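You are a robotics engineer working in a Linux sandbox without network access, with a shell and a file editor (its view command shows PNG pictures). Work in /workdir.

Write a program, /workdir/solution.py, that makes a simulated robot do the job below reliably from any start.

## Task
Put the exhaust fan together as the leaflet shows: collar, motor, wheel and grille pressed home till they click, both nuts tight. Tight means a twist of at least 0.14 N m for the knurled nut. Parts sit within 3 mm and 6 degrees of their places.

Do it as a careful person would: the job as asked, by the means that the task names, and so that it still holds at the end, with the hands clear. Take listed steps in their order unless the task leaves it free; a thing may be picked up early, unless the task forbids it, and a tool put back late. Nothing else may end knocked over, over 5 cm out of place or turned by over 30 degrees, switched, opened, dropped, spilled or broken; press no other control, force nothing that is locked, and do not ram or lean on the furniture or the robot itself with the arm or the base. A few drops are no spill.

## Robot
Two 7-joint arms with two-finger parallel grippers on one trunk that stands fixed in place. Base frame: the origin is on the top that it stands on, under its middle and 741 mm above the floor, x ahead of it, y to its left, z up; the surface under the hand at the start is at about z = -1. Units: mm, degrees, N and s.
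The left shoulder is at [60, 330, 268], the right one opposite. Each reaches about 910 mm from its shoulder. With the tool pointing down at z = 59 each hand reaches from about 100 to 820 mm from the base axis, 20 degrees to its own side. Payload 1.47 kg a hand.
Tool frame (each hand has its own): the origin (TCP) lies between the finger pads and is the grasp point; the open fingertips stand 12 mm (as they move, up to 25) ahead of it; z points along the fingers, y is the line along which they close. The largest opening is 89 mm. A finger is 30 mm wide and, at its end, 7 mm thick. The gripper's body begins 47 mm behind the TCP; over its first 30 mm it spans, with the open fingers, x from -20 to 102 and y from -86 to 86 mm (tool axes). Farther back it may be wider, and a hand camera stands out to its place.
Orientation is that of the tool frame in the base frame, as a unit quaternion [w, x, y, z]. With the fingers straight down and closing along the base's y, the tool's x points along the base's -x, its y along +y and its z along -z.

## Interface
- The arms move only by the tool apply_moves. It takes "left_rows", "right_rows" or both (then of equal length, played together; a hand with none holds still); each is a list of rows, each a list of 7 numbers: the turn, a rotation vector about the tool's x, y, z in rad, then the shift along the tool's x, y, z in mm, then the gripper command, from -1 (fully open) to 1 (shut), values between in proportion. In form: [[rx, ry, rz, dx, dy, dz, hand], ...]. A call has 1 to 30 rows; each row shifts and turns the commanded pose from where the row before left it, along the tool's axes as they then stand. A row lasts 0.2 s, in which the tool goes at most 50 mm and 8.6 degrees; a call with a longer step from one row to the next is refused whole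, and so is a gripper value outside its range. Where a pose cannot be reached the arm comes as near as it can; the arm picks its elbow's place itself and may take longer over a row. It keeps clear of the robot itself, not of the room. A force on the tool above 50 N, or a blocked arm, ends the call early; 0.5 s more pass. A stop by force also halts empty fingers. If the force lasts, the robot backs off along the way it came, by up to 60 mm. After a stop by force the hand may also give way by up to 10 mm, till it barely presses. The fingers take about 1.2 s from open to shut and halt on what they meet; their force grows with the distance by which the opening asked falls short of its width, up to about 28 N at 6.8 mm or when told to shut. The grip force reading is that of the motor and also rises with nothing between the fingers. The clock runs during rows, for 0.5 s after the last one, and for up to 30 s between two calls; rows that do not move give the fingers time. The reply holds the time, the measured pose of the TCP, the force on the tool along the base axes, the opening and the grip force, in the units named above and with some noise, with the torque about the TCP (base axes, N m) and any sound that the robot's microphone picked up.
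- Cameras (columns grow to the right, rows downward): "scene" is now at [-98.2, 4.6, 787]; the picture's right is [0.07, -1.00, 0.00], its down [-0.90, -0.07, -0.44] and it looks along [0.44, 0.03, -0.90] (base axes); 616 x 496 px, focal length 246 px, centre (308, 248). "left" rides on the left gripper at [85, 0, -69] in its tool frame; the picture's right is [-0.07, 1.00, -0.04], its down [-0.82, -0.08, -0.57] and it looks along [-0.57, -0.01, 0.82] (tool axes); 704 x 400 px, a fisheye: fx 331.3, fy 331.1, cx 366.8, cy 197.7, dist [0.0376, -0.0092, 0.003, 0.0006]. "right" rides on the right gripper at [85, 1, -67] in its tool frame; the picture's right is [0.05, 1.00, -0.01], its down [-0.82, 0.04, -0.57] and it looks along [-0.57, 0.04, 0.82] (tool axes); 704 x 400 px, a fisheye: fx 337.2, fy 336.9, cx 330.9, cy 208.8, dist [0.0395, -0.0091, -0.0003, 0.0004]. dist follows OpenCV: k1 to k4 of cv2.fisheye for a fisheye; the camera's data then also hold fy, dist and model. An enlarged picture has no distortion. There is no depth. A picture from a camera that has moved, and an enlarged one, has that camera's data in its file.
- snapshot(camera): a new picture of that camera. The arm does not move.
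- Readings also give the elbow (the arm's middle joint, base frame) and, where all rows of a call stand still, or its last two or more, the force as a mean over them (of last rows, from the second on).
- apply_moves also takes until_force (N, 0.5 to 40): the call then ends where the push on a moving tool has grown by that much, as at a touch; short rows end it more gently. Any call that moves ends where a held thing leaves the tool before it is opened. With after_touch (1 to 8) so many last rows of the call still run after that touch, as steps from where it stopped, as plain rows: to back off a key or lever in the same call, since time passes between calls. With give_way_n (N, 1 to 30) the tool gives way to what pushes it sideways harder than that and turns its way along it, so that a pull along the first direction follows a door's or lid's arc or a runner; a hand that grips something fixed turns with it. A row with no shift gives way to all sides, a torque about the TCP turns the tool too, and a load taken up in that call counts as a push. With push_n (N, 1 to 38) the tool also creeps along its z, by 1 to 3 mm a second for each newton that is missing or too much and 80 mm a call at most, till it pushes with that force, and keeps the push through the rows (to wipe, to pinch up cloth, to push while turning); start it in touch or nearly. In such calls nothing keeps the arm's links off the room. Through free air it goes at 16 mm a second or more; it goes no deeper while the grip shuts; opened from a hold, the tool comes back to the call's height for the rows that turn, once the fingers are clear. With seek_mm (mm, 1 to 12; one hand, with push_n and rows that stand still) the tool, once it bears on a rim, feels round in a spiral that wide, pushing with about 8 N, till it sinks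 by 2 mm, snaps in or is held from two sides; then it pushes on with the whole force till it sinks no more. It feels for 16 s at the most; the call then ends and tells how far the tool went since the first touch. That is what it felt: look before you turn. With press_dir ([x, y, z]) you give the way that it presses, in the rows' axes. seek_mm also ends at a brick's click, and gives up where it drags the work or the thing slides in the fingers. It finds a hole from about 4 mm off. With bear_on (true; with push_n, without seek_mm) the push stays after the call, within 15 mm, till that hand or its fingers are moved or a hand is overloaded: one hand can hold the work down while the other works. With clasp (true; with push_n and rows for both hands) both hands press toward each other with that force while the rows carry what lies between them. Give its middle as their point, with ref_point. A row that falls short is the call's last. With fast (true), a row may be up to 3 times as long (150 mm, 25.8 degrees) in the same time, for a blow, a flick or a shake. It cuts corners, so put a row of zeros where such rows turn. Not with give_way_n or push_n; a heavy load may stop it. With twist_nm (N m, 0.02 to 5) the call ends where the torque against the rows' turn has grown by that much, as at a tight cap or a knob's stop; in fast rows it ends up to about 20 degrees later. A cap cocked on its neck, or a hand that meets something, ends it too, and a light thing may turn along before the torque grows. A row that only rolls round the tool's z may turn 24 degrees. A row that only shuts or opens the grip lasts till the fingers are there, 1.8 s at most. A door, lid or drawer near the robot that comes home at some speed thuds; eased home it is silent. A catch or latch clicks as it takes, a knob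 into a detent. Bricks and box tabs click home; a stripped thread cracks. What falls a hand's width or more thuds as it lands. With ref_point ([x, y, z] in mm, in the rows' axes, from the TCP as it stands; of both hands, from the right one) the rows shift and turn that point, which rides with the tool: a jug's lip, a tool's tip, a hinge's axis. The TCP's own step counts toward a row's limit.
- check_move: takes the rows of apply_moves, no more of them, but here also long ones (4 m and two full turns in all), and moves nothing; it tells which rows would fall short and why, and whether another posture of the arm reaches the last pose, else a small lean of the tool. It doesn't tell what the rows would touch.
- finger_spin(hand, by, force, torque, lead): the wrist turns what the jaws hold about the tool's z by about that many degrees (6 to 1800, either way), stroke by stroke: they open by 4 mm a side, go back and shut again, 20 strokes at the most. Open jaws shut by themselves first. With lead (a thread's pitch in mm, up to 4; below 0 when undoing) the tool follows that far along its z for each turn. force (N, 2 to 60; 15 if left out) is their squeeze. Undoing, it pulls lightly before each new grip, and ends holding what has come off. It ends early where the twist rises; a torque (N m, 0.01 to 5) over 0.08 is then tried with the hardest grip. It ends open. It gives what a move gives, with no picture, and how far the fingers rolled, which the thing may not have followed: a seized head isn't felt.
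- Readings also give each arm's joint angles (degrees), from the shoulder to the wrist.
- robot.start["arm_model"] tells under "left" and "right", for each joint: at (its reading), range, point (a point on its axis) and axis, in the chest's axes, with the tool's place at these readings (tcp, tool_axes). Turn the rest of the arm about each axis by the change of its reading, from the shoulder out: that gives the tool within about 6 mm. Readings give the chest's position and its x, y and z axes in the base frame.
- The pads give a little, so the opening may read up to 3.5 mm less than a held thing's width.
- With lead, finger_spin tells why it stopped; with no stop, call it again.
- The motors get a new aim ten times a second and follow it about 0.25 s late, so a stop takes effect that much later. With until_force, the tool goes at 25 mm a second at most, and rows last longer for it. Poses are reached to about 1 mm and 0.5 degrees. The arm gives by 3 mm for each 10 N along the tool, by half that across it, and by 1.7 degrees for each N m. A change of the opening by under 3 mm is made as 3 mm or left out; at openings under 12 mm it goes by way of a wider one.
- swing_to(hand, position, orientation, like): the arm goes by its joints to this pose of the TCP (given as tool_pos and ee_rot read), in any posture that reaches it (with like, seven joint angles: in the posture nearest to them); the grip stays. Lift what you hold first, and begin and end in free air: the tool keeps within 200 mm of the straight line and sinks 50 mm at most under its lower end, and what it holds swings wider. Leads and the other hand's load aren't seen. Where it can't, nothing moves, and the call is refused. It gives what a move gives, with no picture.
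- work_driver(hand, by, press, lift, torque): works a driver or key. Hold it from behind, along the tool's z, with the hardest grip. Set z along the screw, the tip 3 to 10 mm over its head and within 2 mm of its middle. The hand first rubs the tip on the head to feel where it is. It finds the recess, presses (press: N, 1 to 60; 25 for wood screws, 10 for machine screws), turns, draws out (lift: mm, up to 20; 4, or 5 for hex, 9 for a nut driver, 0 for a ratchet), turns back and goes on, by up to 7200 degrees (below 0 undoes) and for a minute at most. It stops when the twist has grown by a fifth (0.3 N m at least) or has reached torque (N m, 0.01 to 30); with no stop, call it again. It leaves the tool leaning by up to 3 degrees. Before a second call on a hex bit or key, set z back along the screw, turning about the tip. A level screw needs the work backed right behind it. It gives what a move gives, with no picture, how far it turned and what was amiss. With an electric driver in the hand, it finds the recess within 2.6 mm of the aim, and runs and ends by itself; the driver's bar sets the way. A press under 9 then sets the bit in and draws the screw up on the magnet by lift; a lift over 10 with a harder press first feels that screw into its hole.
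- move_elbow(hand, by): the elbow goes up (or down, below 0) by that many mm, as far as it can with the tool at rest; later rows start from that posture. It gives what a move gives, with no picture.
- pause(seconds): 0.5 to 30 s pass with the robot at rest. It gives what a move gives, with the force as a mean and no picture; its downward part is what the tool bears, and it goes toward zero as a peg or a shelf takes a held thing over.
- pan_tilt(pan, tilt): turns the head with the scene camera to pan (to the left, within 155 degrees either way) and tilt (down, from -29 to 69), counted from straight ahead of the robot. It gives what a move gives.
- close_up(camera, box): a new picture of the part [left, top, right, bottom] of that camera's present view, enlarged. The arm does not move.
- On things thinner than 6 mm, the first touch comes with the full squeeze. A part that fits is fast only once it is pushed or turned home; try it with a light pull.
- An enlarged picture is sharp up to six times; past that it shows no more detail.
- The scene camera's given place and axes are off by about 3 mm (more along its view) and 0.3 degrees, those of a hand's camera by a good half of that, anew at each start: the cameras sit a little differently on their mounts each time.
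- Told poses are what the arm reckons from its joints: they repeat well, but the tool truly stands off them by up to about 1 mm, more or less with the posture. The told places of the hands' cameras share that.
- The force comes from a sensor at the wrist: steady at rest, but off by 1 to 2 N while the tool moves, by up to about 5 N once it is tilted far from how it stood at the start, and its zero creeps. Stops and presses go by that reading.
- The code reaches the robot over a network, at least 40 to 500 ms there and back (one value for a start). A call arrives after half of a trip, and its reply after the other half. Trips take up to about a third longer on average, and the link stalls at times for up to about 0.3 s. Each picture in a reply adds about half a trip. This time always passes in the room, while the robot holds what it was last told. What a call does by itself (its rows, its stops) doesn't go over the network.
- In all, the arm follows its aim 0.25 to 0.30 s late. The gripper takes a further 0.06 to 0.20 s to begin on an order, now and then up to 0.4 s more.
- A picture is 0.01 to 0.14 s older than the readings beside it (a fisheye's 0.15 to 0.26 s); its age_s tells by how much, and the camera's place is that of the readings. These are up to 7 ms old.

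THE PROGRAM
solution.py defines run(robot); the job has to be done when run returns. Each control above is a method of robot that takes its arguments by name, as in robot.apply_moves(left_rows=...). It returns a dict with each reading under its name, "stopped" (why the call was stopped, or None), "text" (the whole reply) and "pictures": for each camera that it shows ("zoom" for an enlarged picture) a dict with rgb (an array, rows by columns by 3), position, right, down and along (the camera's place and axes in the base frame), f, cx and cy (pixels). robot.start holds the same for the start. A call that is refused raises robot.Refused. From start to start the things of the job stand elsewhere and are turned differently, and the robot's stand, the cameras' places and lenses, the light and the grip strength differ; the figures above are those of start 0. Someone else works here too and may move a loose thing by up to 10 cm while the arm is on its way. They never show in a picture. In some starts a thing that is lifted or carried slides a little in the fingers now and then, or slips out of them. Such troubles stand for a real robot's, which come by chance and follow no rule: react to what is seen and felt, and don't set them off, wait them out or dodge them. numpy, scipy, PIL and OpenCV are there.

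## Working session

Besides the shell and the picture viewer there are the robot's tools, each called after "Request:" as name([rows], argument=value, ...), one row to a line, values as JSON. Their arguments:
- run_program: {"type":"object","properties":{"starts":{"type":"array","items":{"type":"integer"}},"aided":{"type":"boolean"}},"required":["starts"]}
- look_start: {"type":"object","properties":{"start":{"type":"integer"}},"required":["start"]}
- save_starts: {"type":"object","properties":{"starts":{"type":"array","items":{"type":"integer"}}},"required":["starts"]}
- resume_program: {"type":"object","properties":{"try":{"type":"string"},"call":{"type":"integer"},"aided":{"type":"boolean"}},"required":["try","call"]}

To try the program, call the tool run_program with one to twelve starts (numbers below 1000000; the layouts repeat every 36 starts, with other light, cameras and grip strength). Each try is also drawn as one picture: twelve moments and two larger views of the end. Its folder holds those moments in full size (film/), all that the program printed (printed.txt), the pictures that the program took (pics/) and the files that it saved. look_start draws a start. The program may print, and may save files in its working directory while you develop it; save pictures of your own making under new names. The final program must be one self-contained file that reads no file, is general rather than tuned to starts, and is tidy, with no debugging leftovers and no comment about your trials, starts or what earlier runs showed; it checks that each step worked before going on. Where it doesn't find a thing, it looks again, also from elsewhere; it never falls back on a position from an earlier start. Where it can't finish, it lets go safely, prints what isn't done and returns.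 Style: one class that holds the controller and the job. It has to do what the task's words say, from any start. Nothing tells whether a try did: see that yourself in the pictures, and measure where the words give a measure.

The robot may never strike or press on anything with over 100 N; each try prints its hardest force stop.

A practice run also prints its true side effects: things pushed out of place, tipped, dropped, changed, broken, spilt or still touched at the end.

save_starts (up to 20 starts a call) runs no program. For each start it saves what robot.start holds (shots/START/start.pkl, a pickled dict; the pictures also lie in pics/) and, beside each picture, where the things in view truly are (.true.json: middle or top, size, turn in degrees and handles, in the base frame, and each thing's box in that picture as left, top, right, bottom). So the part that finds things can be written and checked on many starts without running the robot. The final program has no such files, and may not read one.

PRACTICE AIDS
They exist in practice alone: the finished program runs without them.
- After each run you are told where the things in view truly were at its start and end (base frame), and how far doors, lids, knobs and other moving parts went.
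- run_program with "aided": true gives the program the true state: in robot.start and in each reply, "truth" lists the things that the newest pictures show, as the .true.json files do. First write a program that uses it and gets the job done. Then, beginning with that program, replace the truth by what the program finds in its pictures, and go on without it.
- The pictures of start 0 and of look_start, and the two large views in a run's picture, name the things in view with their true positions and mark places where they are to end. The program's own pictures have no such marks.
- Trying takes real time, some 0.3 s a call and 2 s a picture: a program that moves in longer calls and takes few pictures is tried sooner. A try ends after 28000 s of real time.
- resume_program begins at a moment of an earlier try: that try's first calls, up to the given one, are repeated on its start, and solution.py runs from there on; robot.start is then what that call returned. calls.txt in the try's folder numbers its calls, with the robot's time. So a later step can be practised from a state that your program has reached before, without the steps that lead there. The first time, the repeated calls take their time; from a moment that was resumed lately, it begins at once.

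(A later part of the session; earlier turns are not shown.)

```bash
cd /workdir && wc -l src/* && ls dev
```

```text
  219 src/a_geometry.py
  153 src/b_parts.py
  378 src/c_vision.py
  207 src/d_arm.py
  963 src/e_job.py
    4 src/f_run.py
 1924 total
base0.py
cases.py
dev.py
ed.py
lib.py
m1.py
m2.py
m3.py
m4.py
m5.py
m6.py
measure.py
offline.py
pics.py
strip.py
t1.py
t10.py
t11.py
t12.py
t13.py
t14.py
t15.py
t2.py
t3.py
t4.py
t5.py
t6.py
t7.py
t8.py
t9.py
t_arm.py
t_mat.py
t_plan.py
t_rest.py
t_route.py
t_survey.py
x1.py
x2.py
x3.py
x4.py
x5.py
x6.py
x7.py
```

```bash
cd /workdir && cat src/a_geometry.py src/b_parts.py
```

```text
"""Assembles the exhaust fan: collar, flap, motor, wheel, inlet plate, two nuts, grille.

Lengths are in mm, angles in degrees, poses are 4 x 4 matrices in the base frame.
"""
import contextlib
import functools
import itertools
from types import SimpleNamespace

import cv2
import numpy as np
from scipy.optimize import least_squares
from scipy.spatial.transform import Rotation

UP = np.array([0.0, 0.0, 1.0])


def changed(record, **values):
    return SimpleNamespace(**{**vars(record), **values})


# ---------------------------------------------------------------- poses

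def shift(x=0.0, y=0.0, z=0.0):
    pose = np.eye(4)
    pose[:3, 3] = x, y, z
    return pose


def turn(axis, degrees):
    i = 'xyz'.index(axis)
    j, k = (i + 1) % 3, (i + 2) % 3
    pose = np.eye(4)
    pose[j, j] = pose[k, k] = np.cos(np.radians(degrees))
    pose[k, j] = np.sin(np.radians(degrees))
    pose[j, k] = -pose[k, j]
    return pose


def inverse(pose):
    back = np.eye(4)
    back[:3, :3] = pose[:3, :3].T
    back[:3, 3] = -pose[:3, :3].T @ pose[:3, 3]
    return back


def apply(pose, points):
    return np.asarray(points, float) @ pose[:3, :3].T + pose[:3, 3]


def from_step(step):
    """The pose of a step (shift x, y, z, then rotation vector in degrees)."""
    pose = shift(*step[:3])
    pose[:3, :3] = Rotation.from_rotvec(step[3:], degrees=True).as_matrix()
    return pose


def to_step(pose):
    return np.r_[pose[:3, 3], Rotation.from_matrix(pose[:3, :3]).as_rotvec(degrees=True)]


def apart(a, b):
    """Distance and angle between two poses."""
    step = to_step(inverse(a) @ b)
    return norm(step[:3]), norm(step[3:])


def between(a, b, share):
    return a @ from_step(share * to_step(inverse(a) @ b))


def raised(pose, by=70.0):
    return shift(z=by) @ pose


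def drawn_back(pose, by=70.0):
    return pose @ shift(z=-by)


def norm(vectors):
    return np.linalg.norm(vectors, axis=-1)


def unit(vectors):
    return vectors / norm(vectors)[..., None]


def heading(vector):
    return np.degrees(np.arctan2(vector[1], vector[0]))


def wrap(degrees):
    return (degrees + 180.0) % 360.0 - 180.0


def lean(axis):
    """Angle between an axis and the vertical."""
    return np.degrees(np.arccos(np.clip(axis[2], -1, 1)))


# ---------------------------------------------------------------- shapes

def box(x, y, z):
    """A block; each extent is (from, to), or one number for as much to either side."""
    low, high = np.array([e if np.ndim(e) else (-e, e) for e in (x, y, z)], float).T
    return SimpleNamespace(low=np.minimum(low, high), high=np.maximum(low, high), axis=None)


def tube(outer, span, inner=0.0, at=(0.0, 0.0), axis=2):
    """A cylinder or tube along one of the part's axes."""
    across = [i for i in range(3) if i != axis]
    low, high = np.zeros(3), np.zeros(3)
    low[across], high[across] = np.subtract(at, outer), np.add(at, outer)
    low[axis], high[axis] = span
    return SimpleNamespace(low=low, high=high, axis=axis, across=across, at=np.array(at, float),
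                           outer=outer, inner=inner)


def moved(solid, offset):
    twin = SimpleNamespace(**{**vars(solid), 'low': solid.low + offset, 'high': solid.high + offset})
    if solid.axis is not None:
        twin.at = solid.at + offset[solid.across]
    return twin


def distance(solids, points):
    """Signed distance from each point to the nearest of the solids."""
    nearest = np.full(points.shape[:-1], np.inf)
    for s in solids:
        out = np.maximum(s.low - points, points - s.high)
        if s.axis is not None:
            radius = norm(points[..., s.across] - s.at)
            wall = np.maximum(radius - s.outer, s.inner - radius) if s.inner else radius - s.outer
            out = np.stack([out[..., s.axis], wall], -1)
        nearest = np.minimum(nearest, norm(np.maximum(out, 0)) + np.minimum(out.max(-1), 0))
    return nearest


def hidden(solids, points, eye, skin=0.12):
    """Which points have one of the solids between them and the eye."""
    ray = eye - points
    ray = np.where(np.abs(ray) < 1e-9, 1e-9, ray)
    blocked = np.zeros(len(points), bool)

    def in_circle(s, radius):
        start, way = points[:, s.across] - s.at, ray[:, s.across]
        a, b, c = (way * way).sum(1), (start * way).sum(1), (start * start).sum(1) - radius ** 2
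        root = np.sqrt(np.maximum(b * b - a * c, 0))
        return (-b - root) / a, (-b + root) / a

    for s in solids:
        if (s.high - s.low).min() <= 2 * skin:
            continue
        a, b = (s.low + skin - points) / ray, (s.high - skin - points) / ray
        enter, leave = np.maximum(np.minimum(a, b).max(1), 0), np.minimum(np.maximum(a, b).min(1), 1)
        solid = True
        if s.axis is not None:
            a, b = in_circle(s, s.outer - skin)
            enter, leave = np.maximum(enter, a), np.minimum(leave, b)
            if s.inner:
                a, b = in_circle(s, s.inner + skin)
                solid = (enter < a) | (leave > b)
        blocked |= (leave > enter) & solid
    return blocked


def creases(solids, spacing):
    """Points on the edges of a body and the edges' directions there."""
    points, along, sideways, drawn = [], [], [], []
    axes = np.eye(3)

    def add(p, direction, side, flat):
        points.append(p)
        along.append(np.broadcast_to(direction, p.shape))
        sideways.append(np.broadcast_to(side, p.shape))
        drawn.append(np.full(len(p), flat))

    for s in solids:
        size = s.high - s.low
        if s.axis is None:
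            for i in np.flatnonzero(size >= spacing):
                j, k = (i + 1) % 3, (i + 2) % 3
                count = int(size[i] / spacing)
                for u, v in itertools.product({s.low[j], s.high[j]}, {s.low[k], s.high[k]}):
                    run = s.low[i] + (np.arange(count) + 0.5) / count * size[i]
                    add(np.outer(run, axes[i]) + u * axes[j] + v * axes[k], axes[i], axes[j], size.min() == 0)
            continue
        u, v = axes[s.across]
        for radius, level in itertools.product({s.inner, s.outer} - {0}, {s.low[s.axis], s.high[s.axis]}):
            angle = np.linspace(0, 2 * np.pi, max(16, int(2 * np.pi * radius / spacing)), endpoint=False)[:, None]
            radial = np.cos(angle) * u + np.sin(angle) * v
            add(radius * radial + s.at @ [u, v] + level * axes[s.axis], np.cross(axes[s.axis], radial), radial,
                size.min() == 0)
    points, along, sideways, drawn = map(np.concatenate, (points, along, sideways, drawn))
    third = np.cross(along, sideways)
    filled = sum(distance(solids, points + 0.2 * (a * sideways + b * third)) < 0
                 for a in (-1, 1) for b in (-1, 1))
    real = drawn | (filled % 2 == 1)
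    return points[real], along[real]


def outlines(solids, eye, spacing):
    """Points on the lines where round solids turn away from the eye, and their directions."""
    points, along = [np.zeros((0, 3))], [np.zeros((0, 3))]
    for s in solids:
        if s.axis is None:
            continue
        toward = eye[s.across] - s.at
        count = int((s.high - s.low)[s.axis] / spacing)
        if norm(toward) <= s.outer or count < 2:
            continue
        for side in (-1, 1):
            angle = np.arctan2(toward[1], toward[0]) + side * np.arccos(s.outer / norm(toward))
            line = np.zeros((count, 3))
            line[:, s.across] = s.at + s.outer * np.array([np.cos(angle), np.sin(angle)])
            line[:, s.axis] = np.linspace(s.low[s.axis], s.high[s.axis], 2 * count + 1)[1::2]
            points.append(line)
            along.append(np.tile(np.eye(3)[s.axis], (count, 1)))
    return np.concatenate(points), np.concatenate(along)


# ---------------------------------------------------------------- the things of the job

def skin_points(solids, spacing):
    """Points all over the outside of the solids."""
    clouds = []
    for s in solids:
        ticks = [np.linspace(a, b, int(np.ceil((b - a) / spacing)) + 1) for a, b in zip(s.low, s.high)]
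        grid = np.stack(np.meshgrid(*ticks), -1).reshape(-1, 3)
        grid = grid[((grid == s.low) | (grid == s.high)).any(1)]
        if s.axis is not None:
            radial = grid[:, s.across] - s.at
            grid[:, s.across] = s.at + radial * s.outer / np.maximum(norm(radial), s.outer)[:, None]
        clouds.append(grid)
    return np.concatenate(clouds)


def shape(solids, spacing, repeat=360, rests=(), marks=(), hull=None, light=(-9, 9), warmth=(-9, 9), warmest=-9):
    """What a thing looks like and how it can lie.

    repeat is the turn about z after which it looks the same (0: round), rests are its other ways of
    lying, hull is the room it takes, light and warmth bound its log brightness and log red-to-blue
    ratio against the mat, and some spot of it reaches the warmth warmest.
    """
    hull = hull or solids
    skin = skin_points(hull, 6 * spacing)
    standing = []
    for rest in (np.eye(4), *rests):
        low, high = apply(rest, skin).min(0), apply(rest, skin).max(0)
        standing.append(shift(*-(low + high)[:2] / 2, -low[2]) @ rest)
    points, along = creases([*solids, *marks], spacing)
    middle = (skin.min(0) + skin.max(0)) / 2
    return SimpleNamespace(solids=solids, hull=hull, skin=skin, points=points, along=along, spacing=spacing,
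                           repeat=repeat, rests=standing, middle=middle, radius=norm(skin - middle).max(),
                           light=light, warmth=warmth, warmest=warmest)


SIDES = (-1, 1)
STUD = 79.0
SHAPES = {
    'housing': shape(
        [box(95, 95, (0, 3)), box((-95, -92), 95, (0, 95)), box((92, 95), 32, (0, 12)), box((92, 95), 32, (72, 95)),
         box((95, 103.5), 49, (0, 2.5)), tube(30.7, (3, 13), 27.3)]
        + [solid for s in SIDES for solid in (
            box(92, (92 * s, 95 * s), (0, 95)), box((92, 95), (32 * s, 95 * s), (0, 95)),
            box((95, 103.5), (45.7 * s, 49.1 * s), (0, 59)), box((100.2, 103.5), (40.5 * s, 45.7 * s), (0, 59)),
            box((68.2 * s, 92 * s), 12.9, (92, 95)), tube(3, (95, 106.5), at=(STUD * s, 0)))],
        3.0, light=(-1.0, 1.2), warmth=(0.0, 0.8)),
    'collar': shape(
        [box((0, 19.6), 38.9, (0, 78)), box((24.4, 46), 38.9, (0, 78)), box((19.6, 24.4), 34.8, (0, 4)),
         box((38.2, 45.8), 17.9, (78, 99.7)), tube(37.9, (46, 68), 34.3, at=(0, 39), axis=0)]
        + [solid for s in SIDES for solid in (
            box((19.6, 24.4), (34.8 * s, 38.9 * s), (0, 78)), box((0, 3.8), (38.9 * s, 45 * s), (0, 78)))],
        1.5, rests=[turn('y', -90), turn('y', 90), turn('y', -150)] + [turn('y', 6) @ turn('x', 90 * s) for s in SIDES],
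        light=(-3, -0.1), warmth=(-0.1, 0.7)),
    'flap': shape(
        [box(1.5, 34, (0, 66)), box(4.8, 37.8, (66.2, 69.8)), box(3.8, 15.8, (69.8, 87.8))],
        1.5, 180, rests=[turn('y', 87)], warmth=(0.6, 9)),
    'block': shape(
        [box(24.8, 39.8, (0, 8))] + [box((2.3 * s, 14 * s), 39.8, (8, 35.6)) for s in SIDES],
        2.0, 180, warmth=(0.4, 9)),
    'motor': shape(
        [tube(26.5, (0, 29)), tube(7, (30, 34)), tube(4, (34, 54.5))],
        1.0, 0, rests=[turn('y', 90), turn('y', 131)],
        marks=[tube(radius, (z, z)) for radius, z in ((26.8, 13.6), (26.8, 23.7), (25.6, 30), (2.5, 56))],
        light=(-2.5, 0.5), warmth=(0.05, 2.5), warmest=0.65),
    'wheel': shape(
        [tube(56, (0, 2)), tube(56, (37, 40), 47), tube(12, (2, 45.5))],
        2.0, 0, rests=[turn('y', 90), turn('y', 172)], hull=[tube(56, (0, 2)), tube(56, (0, 40), 45), tube(12, (2, 46))],
        light=(-0.7, 1.5), warmth=(0.15, 1.2)),
    'plate': shape(
        [box(95, 95, (0, 2)), tube(45.8, (2, 7), 41.6), box(8, 44, (2, 7)), box(6.7, 19.7, (7, 22.4))],
        2.5, 180, marks=[tube(3.85, (2, 2), at=(STUD * s, 0)) for s in SIDES],
        light=(-0.4, 1.5), warmth=(0.03, 0.8)),
    'nut': shape(
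        [tube(11.5, (0, 17), 4.0)],
        0.8, 0, rests=[turn('y', 90), turn('y', 180)], marks=[tube(3.3, (z, z)) for z in (1, 16)], warmth=(-9, -0.22)),
    'grille': shape(
        [box(99.8, 99.8, (0, 38)), tube(18, (38, 55))],
        3.0, 90, marks=[louvre for s in SIDES for c in range(32, 87, 9) for louvre in (
            box((c * s - 2, c * s + 2), c - 7, (38, 38)), box(c - 7, (c * s - 2, c * s + 2), (38, 38)))],
        light=(-0.2, 1.8), warmth=(0.03, 0.9)),
    'leaflet': shape(
        [box(210, (0, 297), (-4, 0))],
        6.0, rests=[turn('x', 60)],
        marks=[box(202, (v, v), (0, 0)) for v in (8, 95, 181, 268)] + [box(0, (8, 268), (0, 0))]
        + [box((101 * s, 101 * s), (95, 268), (0, 0)) for s in SIDES],
        light=(-0.2, 1.8), warmth=(0.03, 0.9)),
}
LEAFLET_STAND = [box(212, (-2, 196), (0, 8))] + [box(212, (25 * i, 160), (0, 44 * i)) for i in range(1, 7)]
# Turns after which a thing looks nearly the same.
LOOKALIKES = {'housing': [turn('z', angle) for angle in (90, 180, 270)],
              'collar': [shift(z=39) @ turn('x', angle) @ shift(z=-39) for angle in (90, 180, 270)]}


def shape_of(name):
    return SHAPES[name.split()[0]]


@functools.cache
def assembly(fitted):
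    """The housing with the parts that are in it, each given as (name, place)."""
    housing = SHAPES['housing']
    added = [moved(solid, np.array(place)) for name, place in fitted for solid in shape_of(name).solids]
    hull = housing.solids + added + [box(95, 95, (0, 97))] * ('plate' in dict(fitted))
    return shape(housing.solids + added, housing.spacing, hull=hull, light=housing.light, warmth=housing.warmth)


def likenesses(part, step):
    """The turns that leave a part looking the same."""
    return np.array([turn('z', angle) for angle in range(0, 360, part.repeat or step)])


def seat(places, entry, loose, clear, top, clicks=False):
    """Where a part goes in the housing.

    Counted up from its place, it enters its guide at entry, comes to rest by itself at loose and may pass
    sideways at clear. top is its spot to press on.
    """
    return SimpleNamespace(places=places, entry=entry, loose=loose, clear=clear, top=top, clicks=clicks)


NUT_SEAT = seat([(STUD * s, 0, 97) for s in SIDES], 10, 6, 40, (0, 0, 17))
SEATS = {
    'collar': seat([(95.7, 0, 2.5)], 57.5, 3, 115, (18.7, 0, 78), clicks=True),
    'flap': seat([(117.7, 0, 14.3)], 66, 0, 105, (0, 0, 88)),
    'motor': seat([(0, 0, 3.3)], 10, 2, 120, (0, 0, 56), clicks=True),
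    'wheel': seat([(0, 0, 38)], 21, 2, 85, (0, 0, 46), clicks=True),
    'plate': seat([(0, 0, 95)], 12, 0, 35, (0, 0, 23)),
    'nut 1': NUT_SEAT,
    'nut 2': NUT_SEAT,
    'grille': seat([(0, 0, 89.5)], 7.5, 1.5, 50, (0, 0, 56), clicks=True),
}


def handle(point, width, axis='z', angles=(0,)):
    """A place to grip: the jaws close through the point, along the part's y turned by one of the angles."""
    return SimpleNamespace(frames=[shift(*point) @ turn(axis, angle) for angle in angles], width=width)


# The first handle of a part holds it best.
HANDLES = {
    'collar': [handle((42, 0, 93), 7.6, angles=(90, 270)), handle((31, 0, 56), 77.8, angles=(0, 180)),
               handle((26, 0, 22), 77.8, angles=(0, 180)), handle((60, 0, 39), 75.8, 'x', (45, 135, 225, 315))]
    + [handle((14, 24 * s, 39), 78, 'x', (90, 270)) for s in SIDES],
    'flap': [handle((0, 0, 81), 7.6, angles=(90,)), handle((0, 0, 80), 31.6), handle((0, 0, 68), 75.6)],
    'motor': [handle((0, 0, 48), 8), handle((0, 0, 20), 53)],
    'wheel': [handle((0, 0, 38), 24)],
    'plate': [handle((0, 0, 17.5), 13.4, angles=(90,)), handle((0, 0, 17.5), 39.4)],
    'nut': [handle((0, 0, 11), 23), handle((0, 0, 6), 23)],
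    'grille': [handle((0, 0, 48.5), 36, angles=range(0, 90, 15))],
}
```

```bash
cd /workdir && sed -n 1,500p src/e_job.py
```

```text
# ---------------------------------------------------------------- the controller and the job

HANDS = ('left', 'right')
THINGS = ('housing', 'grille', 'plate', 'leaflet', 'wheel', 'collar', 'block', 'flap', 'motor', 'nut 1', 'nut 2')
COVERS = ('plate', 'grille')
MAT_LENGTH = 1200
TUCKED = np.array([0, -25, 0, 66, 0, 139, 0])
SWEEP = np.array([8, 8, 8, 7, 4, 4, 2])
ATTEMPTS = 10
NUT_PITCH = 1.0
NUT_TORQUE = 0.22


def other(hand):
    return HANDS[1 - HANDS.index(hand)]


def cheapest(options):
    return min((option for option in options if np.isfinite(option.cost)), key=lambda option: option.cost, default=None)


def merit(match):
    return match.merit


def spread_out(spots, costs, gap):
    """The spots from the cheapest on, leaving out those within the gap of an earlier one."""
    while np.isfinite(costs).any():
        spot = spots[np.argmin(costs)]
        costs = np.where(norm(spots - spot) < gap, np.inf, costs)
        yield spot


class FanAssembly:
    """Finds the parts and fits them in the leaflet's order. A step that goes wrong raises RuntimeError."""

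    def __init__(self, robot):
        self.robot = robot
        self.state = robot.start
        chest = shift(*self.state['chest position'])
        chest[:3, :3] = np.transpose(self.state['chest axes'])
        self.arms = {hand: make_arm(self.state['arm_model'][hand], chest) for hand in HANDS}
        self.homes = {hand: solve(arm, [shift(*arm.shoulder[:2], 560) @ turn('z', 20 * np.sign(arm.shoulder[1]))
                                        @ shift(340) @ turn('x', 180)])[0][0] for hand, arm in self.arms.items()}
        self.lenses = dict(self.state['pictures'])
        self.mounts = {hand: inverse(self.tool(hand)) @ camera_pose(self.lenses[hand]) for hand in HANDS}
        self.trims = {}
        self.trails = {hand: [] for hand in HANDS}
        self.openings = {hand: FULL_OPENING for hand in HANDS}
        self.table = -5.0
        self.mat = np.zeros((0, 2), np.float32)
        self.pan = None
        self.poses = {}
        self.measured = set()
        self.last_seen = {}
        self.fitted = {}
        self.misses = []
        self.load = None
        self.heard = ''

    def note(self, *what):
        pass

    def dump(self, tag):
        pass

    # ------------------------------------------------------------ readings and moves

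    def tool(self, hand):
        pose = shift(*self.state[hand + '_tool_pos'])
        pose[:3, :3] = Rotation.from_quat(self.state[hand + '_ee_rot'], scalar_first=True).as_matrix()
        return pose

    def angles(self, hand):
        return np.array(self.state[hand + '_joint angles'])

    def width(self, hand):
        return self.state[hand + '_gripper_width']

    def call(self, control, **arguments):
        try:
            reply = getattr(self.robot, control)(**arguments)
        except self.robot.Refused as refusal:
            raise RuntimeError(f'{control} was refused: {refusal}') from refusal
        if 'left_tool_pos' in reply:
            self.state = reply
        self.heard += ''.join(line for line in reply['text'].splitlines() if line.startswith('heard'))
        if self.load:
            name = self.load.name
            self.poses[name] = self.tool(self.load.hand) @ inverse(self.load.tool)
            if self.width(self.load.hand) < self.load.width - 5.5 or 'left the tool' in (reply.get('stopped') or ''):
                self.load = None
                self.lose(name, 'slipped out of the fingers')
        return reply

    def forget(self, name):
        self.last_seen[name] = self.poses.pop(name)
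        self.measured.discard(name)

    def lose(self, name, how):
        self.forget(name)
        raise RuntimeError(f'the {name} {how}')

    def play(self, hand, steps, **options):
        """Sends steps of the tool as rows; tells why they were stopped, if they were."""
        jaws = 1 - 2 * float(np.clip(self.openings[hand], 0, FULL_OPENING)) / FULL_OPENING
        rows = [[*np.radians(step[3:]).tolist(), *step[:3].tolist(), jaws] for step in steps]
        for first in range(0, len(rows), 30):
            stopped = self.call('apply_moves', **{hand + '_rows': rows[first:first + 30]}, **options)['stopped']
            if stopped:
                return stopped
        return None

    def move(self, hand, *poses, stride=20.0, **options):
        """Takes the tool along straight lines through the poses; tells how far short of the last it ended."""
        track = [self.tool(hand)]
        for pose in poses:
            start = track[-1]
            far, turned = apart(start, pose)
            count = int(max(far / stride, turned / 6)) + 1
            track += [between(start, pose, (i + 1) / count) for i in range(count)]
        self.play(hand, [to_step(inverse(a) @ b) for a, b in zip(track, track[1:] + track[-1:])], **options)
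        return apart(self.tool(hand), poses[-1])[0]

    def push_down(self, hand, force, seek=False):
        """Pushes straight down, either giving way sideways or feeling around for the opening."""
        self.play(hand, np.zeros((6, 6)), push_n=force, press_dir=(-self.tool(hand)[2, :3]).tolist(),
                  **{'seek_mm': 3} if seek else {'give_way_n': 2})

    def grip(self, hand, opening):
        self.openings[hand] = opening
        self.play(hand, np.zeros((1, 6)))
        return self.width(hand)

    def swing(self, hand, angles, pose=None, splits=2):
        """Takes the arm to a posture; where that is refused, in shorter legs and at last by rows."""
        pose = forward(self.arms[hand], angles[None])[0][0] if pose is None else pose
        try:
            stopped = self.call('swing_to', hand=hand, position=pose[:3, 3].tolist(), like=angles.tolist(),
                                orientation=Rotation.from_matrix(pose[:3, :3]).as_quat(scalar_first=True).tolist())['stopped']
        except RuntimeError as trouble:
            if not trouble.__cause__:
                raise
            stopped = not splits and self.move(hand, pose) > 5
            for stop, end in (((self.angles(hand) + angles) / 2, None), (angles, pose)) if splits else ():
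                self.swing(hand, stop, end, splits - 1)
        if stopped:
            raise RuntimeError(f'the {hand} arm was stopped on its way')
        self.trails[hand].append(angles)

    # ------------------------------------------------------------ room to move

    def limbs(self, hand, posture, berth=0):
        return [limb(a[0], b[0], radius + berth) for a, b, radius in skeleton(self.arms[hand], posture[None])]

    def stands(self):
        return MAST + [(ARM_BASE, shift(*arm.shoulder[:2])) for arm in self.arms.values()]

    def shape(self, name):
        return assembly(tuple(self.fitted.items())) if name == 'housing' else shape_of(name)

    def things(self, left_out=None):
        return [(self.shape(name).hull, pose) for name, pose in self.poses.items() if name != left_out]

    def obstacles(self, left_out=None):
        found = self.things(left_out)
        if 'leaflet' in self.poses:
            found.append((LEAFLET_STAND, self.poses['leaflet'] @ turn('x', -60)))
        return found

    def mat_frame(self):
        """The mat's middle, with x along its length, and its half length and half width."""
        middle, size, angle = cv2.minAreaRect(self.mat)
        return shift(*middle) @ turn('z', angle + 90 * (size[1] > size[0])), max(size) / 2, min(size) / 2

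    def inside_mat(self, points):
        """How far the points lie inside the mat's edges."""
        frame, *half = self.mat_frame()
        return (half - np.abs(apply(inverse(frame), points)[..., :2])).min(-1)

    def beyond_mat(self):
        """The room past the mat's ends, where other things may stand."""
        frame, half, _ = self.mat_frame()
        edge = max(half, MAT_LENGTH - half) + 70
        return [([box((edge * s, 2000 * s), 2000, (-100, 480))], frame) for s in SIDES]

    def gauge(self, hand, idle, opening, left_out=None, load=None):
        """A function that gives, for postures, the least gap that arm, hand and load leave to all else."""
        arm = self.arms[hand]
        around = self.obstacles(left_out) + self.limbs(other(hand), idle, berth=15) + [
            (finger_solids(FULL_OPENING) + palm_solids(FULL_OPENING), forward(self.arms[other(hand)], idle[None])[0][0])]
        table, beyond = [([box(3000, 3000, (-500, 0))], shift(z=self.table))], self.beyond_mat()
        points, radii = hand_balls(round(opening))
        if load is not None:
            points, radii = np.r_[points, load], np.r_[radii, np.full(len(load), 0.1)]

        def gaps(postures):
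            balls, links = carried(forward(arm, postures)[0], points), skeleton(arm, postures)
            shoulder, girth = arm_balls(links[:2])
            return np.minimum.reduce([clearance(around + self.stands() + beyond, balls, radii),
                                      clearance(table, balls[:, radii > 0], radii[radii > 0]),
                                      clearance(beyond, *arm_balls(links[9:])),
                                      clearance(around + MAST + table, *arm_balls(links)),
                                      (norm(balls[:, ::9, None] - shoulder[:, None]) - girth - 15).min((1, 2))])
        return gaps

    def rate(self, hand, tools, opening, back, left_out=None):
        """A cost for bringing the tool to each pose from back(pose); infinite where it cannot be done."""
        arm, gaps = self.arms[hand], self.gauge(hand, self.homes[other(hand)], opening, left_out)
        tools = np.array(tools).reshape(-1, 4, 4)
        good = (lean(-tools[:, :3, 2].T) < STEEPEST) & (norm(drawn_back(tools, 247)[:, :3, 3] - arm.shoulder) < 730)
        postures, worst, least = elbow_up(arm, tools), np.zeros(len(tools)), np.full(len(tools), np.inf)
        for share in (0, 1, 0.25, 0.55):
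            if good.any():
                postures[good], good[good] = solve(arm, (tools + share * (back(tools) - tools))[good], postures[good])
            if good.any():
                worst, least[good] = np.maximum(worst, strain(arm, postures)), np.minimum(least[good], gaps(postures[good]))
                good &= least > 1.4
        costs = worst + 3 * np.maximum(0, 1 - least / 30) ** 2 + (lean(-tools[:, :3, 2].T) / 45) ** 2
        for missed in (pose for by, pose in self.misses if by == hand):
            costs += (np.exp(-(norm(tools[:, :3, 3] - missed[:3, 3]) / 70) ** 2)
                      * (1.5 + 3 * np.exp(-((tools[:, :3, :3] - missed[:3, :3]) ** 2).sum((1, 2)))))
        return np.where(good, costs, np.inf)

    def ways_out(self, hand, posture):
        """Postures over which the arm may leave this one: with the tool raised, drawn toward home or tucked in."""
        arm, home = self.arms[hand], self.homes[hand]
        tool = forward(arm, posture[None])[0][0]
        aside = [np.zeros(2)] + [(40 if angle % 60 else 130) * turn('z', angle)[:2, 0] for angle in range(0, 360, 30)]
        lifted, reached = solve(arm, [shift(*xy, z) @ tool for z in (50, 140) for xy in aside], posture)
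        but_turns = np.array([0, 1, 0, 1, 1, 1, 0])
        pulls = (home - posture) * but_turns, (home - posture) * [1, 1, 1, 1, 1, 1, 0], (TUCKED - posture) * but_turns
        return [*lifted[reached], *(posture + share * pull for share in (0.25, 0.5, 1) for pull in pulls)]

    def route(self, hand, goal):
        """The postures of a short way to the goal that keeps clear of everything."""
        start, load = self.angles(hand), {}
        if self.load and self.load.hand == hand:
            load = {'left_out': self.load.name, 'load': apply(inverse(self.load.tool), shape_of(self.load.name).skin)}
        gaps = self.gauge(hand, self.angles(other(hand)), self.width(hand), **load)
        ends, trail = np.array([start, goal]), [start, *self.trails[hand][:-6:-1]]
        at_ends = gaps(ends)
        at_ends = np.minimum(at_ends, 0.6 * at_ends) - 2

        def length(a, b):
            return norm((b - a) * SWEEP)

        def free(a, b):
            path = np.linspace(a, b, int(length(a, b) / 20) + 2)
            wanted = np.minimum(berth, (at_ends + berth / 300 * length(path[:, None], ends)).min(1))
            return all((gaps(path[some]) > wanted[some]).all() for some in (slice(0, None, 5), slice(None)))

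        def grown(ways):
            way = max(ways, key=lambda way: gaps(way[-1][None])[0] + 3 * len(way))
            return ways + [[*way, posture] for posture in self.ways_out(hand, way[-1]) if free(way[-1], posture)]

        for berth, depth in ((30, 1), (14, 2), (5, 4)):
            heads, tails, tried = [[start]], [[goal]], set()
            for level in range(depth + 1):
                pairs = set(np.ndindex(len(heads), len(tails))) - tried
                tried |= pairs
                joined = [(np.array(heads[i] + tails[k][::-1]), len(heads[i])) for i, k in pairs]
                for way, seam in sorted(joined, key=lambda entry: length(entry[0][:-1], entry[0][1:]).sum())[:400]:
                    if free(way[seam - 1], way[seam]):
                        return [stop for a, b in zip(way, way[1:]) for stop in np.linspace(
                            a, b, int(max(abs((b - a)[[0, 2]].sum()) / 70, np.abs(b - a).max() / 120)) + 2)[1:]]
                heads, tails = grown(heads), grown(tails)
                for count in range(2, len(trail) + 1) if level == 0 else ():
                    if not free(*trail[count - 2:count]):
                        break
                    heads.append(trail[:count])
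        raise RuntimeError(f'there is no free way for the {hand} arm')

    def park(self, *hands):
        for hand in hands:
            if np.abs(self.angles(hand) - self.homes[hand]).max() > 12 and not (self.load and self.load.hand == hand):
                for stop in self.route(hand, self.homes[hand]):
                    self.swing(hand, stop)

    def travel(self, hand, pose, then):
        """Takes the tool to the pose, in a posture from which it can go on to the pose then."""
        self.park(other(hand))
        self.misses.append((hand, then))
        goal, reached = solve(self.arms[hand], [pose], solve(self.arms[hand], [then])[0])
        if not reached[0]:
            raise RuntimeError(f'the {hand} arm does not reach')
        stops = self.route(hand, goal[0])
        for stop in stops[:-1]:
            self.swing(hand, stop)
        self.swing(hand, goal[0], pose)
        self.misses.pop()

    # ------------------------------------------------------------ looking

    def zoom(self, camera, low, high):
        size = self.lenses[camera]['rgb'].shape[1::-1]
        low = np.clip(low, 0, np.subtract(size, 40))
        picture = self.call('close_up', camera=camera,
                            box=[int(v) for v in (*low, *np.clip(high, low + 40, size))])['pictures']['zoom']
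        bodies = self.stands()
        for hand in HANDS:
            palm = palm_solids(self.width(hand))
            bodies += self.limbs(hand, self.angles(hand))[:8 if hand == camera else None]
            bodies.append((finger_solids(self.width(hand)) + (palm[:2] + palm[4:] if hand == camera else palm),
                           self.tool(hand)))
        return make_view(picture, self.trims.get(camera, np.eye(4)), bodies)

    def pixels(self, camera, points):
        eye = self.tool(camera) @ self.mounts[camera] if camera in HANDS else camera_pose(self.lenses[camera])
        return lens_pixels(self.lenses[camera], apply(inverse(eye), points))

    def look(self, camera, *names, margin=20):
        """An enlarged view of the things, taken once the arm has settled."""
        self.call('pause', seconds=0.5)
        pixels = self.pixels(camera, np.concatenate([apply(self.poses[n], self.shape(n).skin) for n in names]))
        if camera in HANDS:
            middle = np.array([self.lenses[camera]['cx'], self.lenses[camera]['cy']])
            pixels = np.clip(pixels, middle - [235, 200], middle + [235, 130])
        return self.zoom(camera, pixels.min(0) - margin, pixels.max(0) + margin)

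    def wide_view(self, hand):
        self.call('pause', seconds=0.5)
        middle = self.lenses[hand]['cx']
        return self.zoom(hand, (middle - 200, 0), (middle + 200, 380))

    def scene_views(self, pan):
        """Enlarged views of all of the mat that the head sees in that direction."""
        if pan != self.pan:
            self.call('pan_tilt', pan=pan, tilt=62)
            self.call('pause', seconds=0.5)
            self.pan, self.lenses['scene'] = pan, self.call('snapshot', camera='scene')['pictures']['scene']
        shown = mat_points(make_view(self.lenses['scene'], np.eye(4), []))
        if not len(shown):
            return []
        self.mat = cv2.convexHull(np.r_[self.mat, shown])[:, 0]
        pixels = self.pixels('scene', np.concatenate([np.c_[shown, np.full(len(shown), z)] for z in (0, 100)]))
        low, tile = pixels.min(0), np.ptp(pixels, axis=0) / (3, 2)
        return [self.zoom('scene', low + tile * at - 3, low + tile * at + tile + 3) for at in np.ndindex(3, 2)]

    def visit(self, point, distance=130):
        """Brings a hand's camera over the point, and tells which hand that is."""
        best = self.best_hand([shift(*point) @ turn('z', yaw) @ turn('y', 180 + tilt) @ shift(0.4 * distance - 50, 0, -distance)
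                               for yaw in range(0, 360, 30) for tilt in (0, -25, 25, -50, 50)], FULL_OPENING)
        self.travel(best.hand, best.tool, then=best.tool)
        return best.hand

    def outlooks(self):
        """Groups of views of the mat, each from one place; the later ones are taken only if they are asked for."""
        behind = 'housing' in self.poses and self.poses['housing'][0, 3] < -50
        if not behind:
            yield self.scene_views(0)
        if not len(self.mat) or self.mat[:, 0].min() < -250:
            yield self.scene_views(155)
        if behind:
            yield self.scene_views(0)
        for hand in HANDS:
            yield [self.wide_view(hand)]

    def gap(self, name, pose):
        """How far a thing at that pose would be from the table and all else; negative where there is no room for it."""
        part = shape_of(name)
        taken = [apply(at, shape_of(known).middle) for known, at in self.poses.items() if known not in ('housing', 'block')]
        taken += [apply(self.poses['housing'], place + shape_of(known).middle)
                  for known, place in self.fitted.items() if 'housing' in self.poses and shape_of(known) is part]
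        skin = apply(pose, part.skin)[None]
        if any(norm(apply(pose, part.middle) - middle) < 18 for middle in taken) or clearance(self.stands(), skin)[0] < -12:
            return -np.inf
        return min(clearance(self.things(), skin)[0], skin[..., 2].min() - self.table)

    def guesses(self, name, views):
        """Poses at which the views may show the thing lying on the mat."""
        part = self.shape(name)
        if name == 'flap' and 'block' in self.poses:
            yield raised(self.poses['block'], 8)
        corners = cv2.boxPoints(cv2.minAreaRect(self.mat))
        plan = make_plan(views, self.table, corners.min(0) - 150, corners.max(0) + 150)
        for known, pose in self.poses.items():
            blank_out(plan, apply(pose, self.shape(known).skin))
        for rest in part.rests if name in self.last_seen else [part.rests[name in ('collar', 'leaflet', 'flap')]]:
            yield from itertools.islice((pose for pose in likely_poses(part, rest, plan)
                                         if self.inside_mat(apply(pose, part.middle)) > -20 and self.gap(name, pose) > -9
                                         and colour_share(part, pose, views) > 0.45), 4)

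    def search(self, name, outlooks):
        """Looks for a thing on the mat, from one place after another till it is sure; gives its best match."""
        part, others, best = self.shape(name), self.things(), SimpleNamespace(merit=0.0)
        for views in filter(None, outlooks if len(self.mat) else ()):
            for pose in self.guesses(name, views):
                found = fit(part, pose, views, flat(4, 4), others)
                if name in LOOKALIKES:
                    found = fit(part, self.right_way_round(name, found.pose, views), views, flat(2, 2), others)
                self.note('search', name, found)
                best = max(best, changed(found, merit=found.score * min(1, 0.5 + found.seen)), key=merit)
                if best.merit > 0.66:
                    return best
        return best

    def leftovers(self, views):
        return [unexplained(view, [(self.shape(name), pose) for name, pose in self.poses.items()]) for view in views]

    def tumbled_guesses(self, name, views, spot, reach):
        """Poses of any turn, around the spot, at which the views may show the part; each with a frame that faces the eye."""
        part, found, given = shape_of(name), [], np.zeros((0, 3, 3))
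        grid = self.mat_spots(part.radius / 9)
        for view in views:
            for height in (45,) if view.pose[2, 3] > 600 else (15, 60, 105):
                found += tumbled_poses(name, view, grid[norm(grid - spot) < reach] + height * UP)
        for _, pose, frame in sorted(found, key=lambda entry: -entry[0])[:5000]:
            marks = apply(pose, part.middle + part.radius * np.array([(0, 0, 0), (0, 0, 1), (part.repeat == 360, 0, 0)]))
            if (norm(marks - given).max(1) > 0.3 * part.radius + 10).all():
                given = np.r_[given, [marks]]
                if self.gap(name, pose) > -24 and colour_share(part, pose, views) > 0.45:
                    yield pose, frame

    def match_closely(self, name, views, spot):
        """The best match for a part that may lie anyhow around the spot, in a hand's views from two sides."""
        part, others, best = shape_of(name), self.things(), SimpleNamespace(merit=0.0)
        views = self.leftovers(views)
        seated = [(raised(self.seating(name, self.last_seen[name]).pose, 2), None)] if name in self.last_seen else []
        for pose, frame in itertools.chain(seated, itertools.islice(self.tumbled_guesses(name, views, spot, 230), 120)):
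            found = fit(part, pose, views, (3, 3, 12, 7, 7, 5), others, frame)
            if found.score > 0.3:
                found = max(found, fit(part, found.pose, views, (2, 2, 4, 6, 6, 4), others), key=lambda entry: entry.score)
            if -5 < self.gap(name, found.pose) < 9:
                self.note('search', name, found)
                found.merit = found.score * min(1, 0.5 + found.seen, 0.25 + colour_share(part, found.pose, views, others))
                best = max(best, found, key=merit)
            if best.merit > 0.72:
                break
        return best

    def search_closely(self, name, spots):
        """Looks for a part around one spot after another; gives its best match."""
        visited, best = [], SimpleNamespace(merit=0.0)
        while spots and best.merit < max(0.66 - 0.02 * len(visited), 0.5):
            spot = np.array([*spots.pop(0)[:2], self.table + 40])
            if all(norm(spot - before) > 90 for before in visited):
                visited.append(spot)
                with contextlib.suppress(RuntimeError):
                    views = [self.wide_view(self.visit(spot + (0, 55 * s, 0), 300)) for s in SIDES]
                    best = max(best, self.match_closely(name, views, spot), key=merit)
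                if best.merit > 0.42:
                    spots.insert(0, apply(best.pose, shape_of(name).middle))
        return best

    def mat_spots(self, spacing):
        ticks = np.arange(-900.0, 900.0, spacing)
        spots = np.stack(np.meshgrid(ticks, ticks, [self.table]), -1).reshape(-1, 3)
        return spots[self.inside_mat(spots) > 0]

    def rounds(self, view, start):
        """Spots all over the mat: first those that are hidden in the view and near the start."""
        spots = self.mat_spots(30) + 10 * UP
        spots = spots[clearance(self.obstacles() + self.stands(), spots[:, None]) > 5]
        costs = norm(spots - start) + 500 * in_sight(spots, view.pose[:3, 3], self.things() + view.robot)
        return spread_out(spots, costs + 3 * np.maximum(0, 100 - self.inside_mat(spots)), 190)

    def find(self, name, outlooks, needed):
        """Finds a thing: from afar and, if it is a part that is needed now and that leaves doubt, from close by."""
        best, middle, lost = self.search(name, outlooks), shape_of(name).middle, name in self.last_seen
        spots = [apply(self.last_seen[name], middle)] if lost else []
        if best.merit > 0.4:
            spots.append(apply(best.pose, middle))
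        refuted = len(spots) == 2 and norm(spots[0] - spots[1]) < 20
        if needed and name in SEATS and (refuted or best.merit < (0.66 if lost else 0.5)):
            views, start = next(self.outlooks()), spots[0] if lost else self.poses['housing'][:3, 3]
            glimpses = itertools.islice(self.tumbled_guesses(name, self.leftovers(views), start, 1200), 8 * lost)
            best = self.search_closely(name, [*spots, *(frame[:3, 3] for _, frame in glimpses), *self.rounds(views[0], start)])
        if best.merit > 0.45:
            self.poses[name] = best.pose
        elif needed:
            raise RuntimeError(f'the {name} was not found')

    def right_way_round(self, name, pose, views):
        """The pose, turned so that the housing's outlet, the collar's tab or a nut's plain band is where it shows."""
        if name.startswith('nut') and ribbing(pose, 2.3, views) > ribbing(pose, 14.7, views):
            return pose @ shift(z=17) @ turn('x', 180)
        twins = [pose @ twin for twin in LOOKALIKES.get(name, ())]
        return max([pose, *twins], key=lambda twin: 10 * (twin is pose)
                   + (len(twins) and evidence(self.shape(name), twin, views, self.things(name))))

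    def survey(self, *needed):
        """Checks that the things still lie where they were, and finds those whose place is not known."""
        self.park(*HANDS)
        names = [name for name in THINGS if name not in self.fitted and not (self.load and self.load.name == name)]
        first, *outlooks = itertools.tee(self.outlooks(), len(names) + 1)
        views = next(first)
        for name in [name for name in names if name in self.poses]:
            found = fit(self.shape(name), self.poses[name], views, flat(5, 2), self.things(name))
            if found.seen > 0.5 and found.score < 0.42:
                self.note('search', name, found)
                self.forget(name)
            elif found.seen > 0.5 and name not in self.measured:
                self.poses[name] = found.pose
        for name, outlook in zip(sorted(names, key=lambda name: name in needed and name in SEATS), outlooks):
            if name not in self.poses:
                self.find(name, outlook, name in needed)
```

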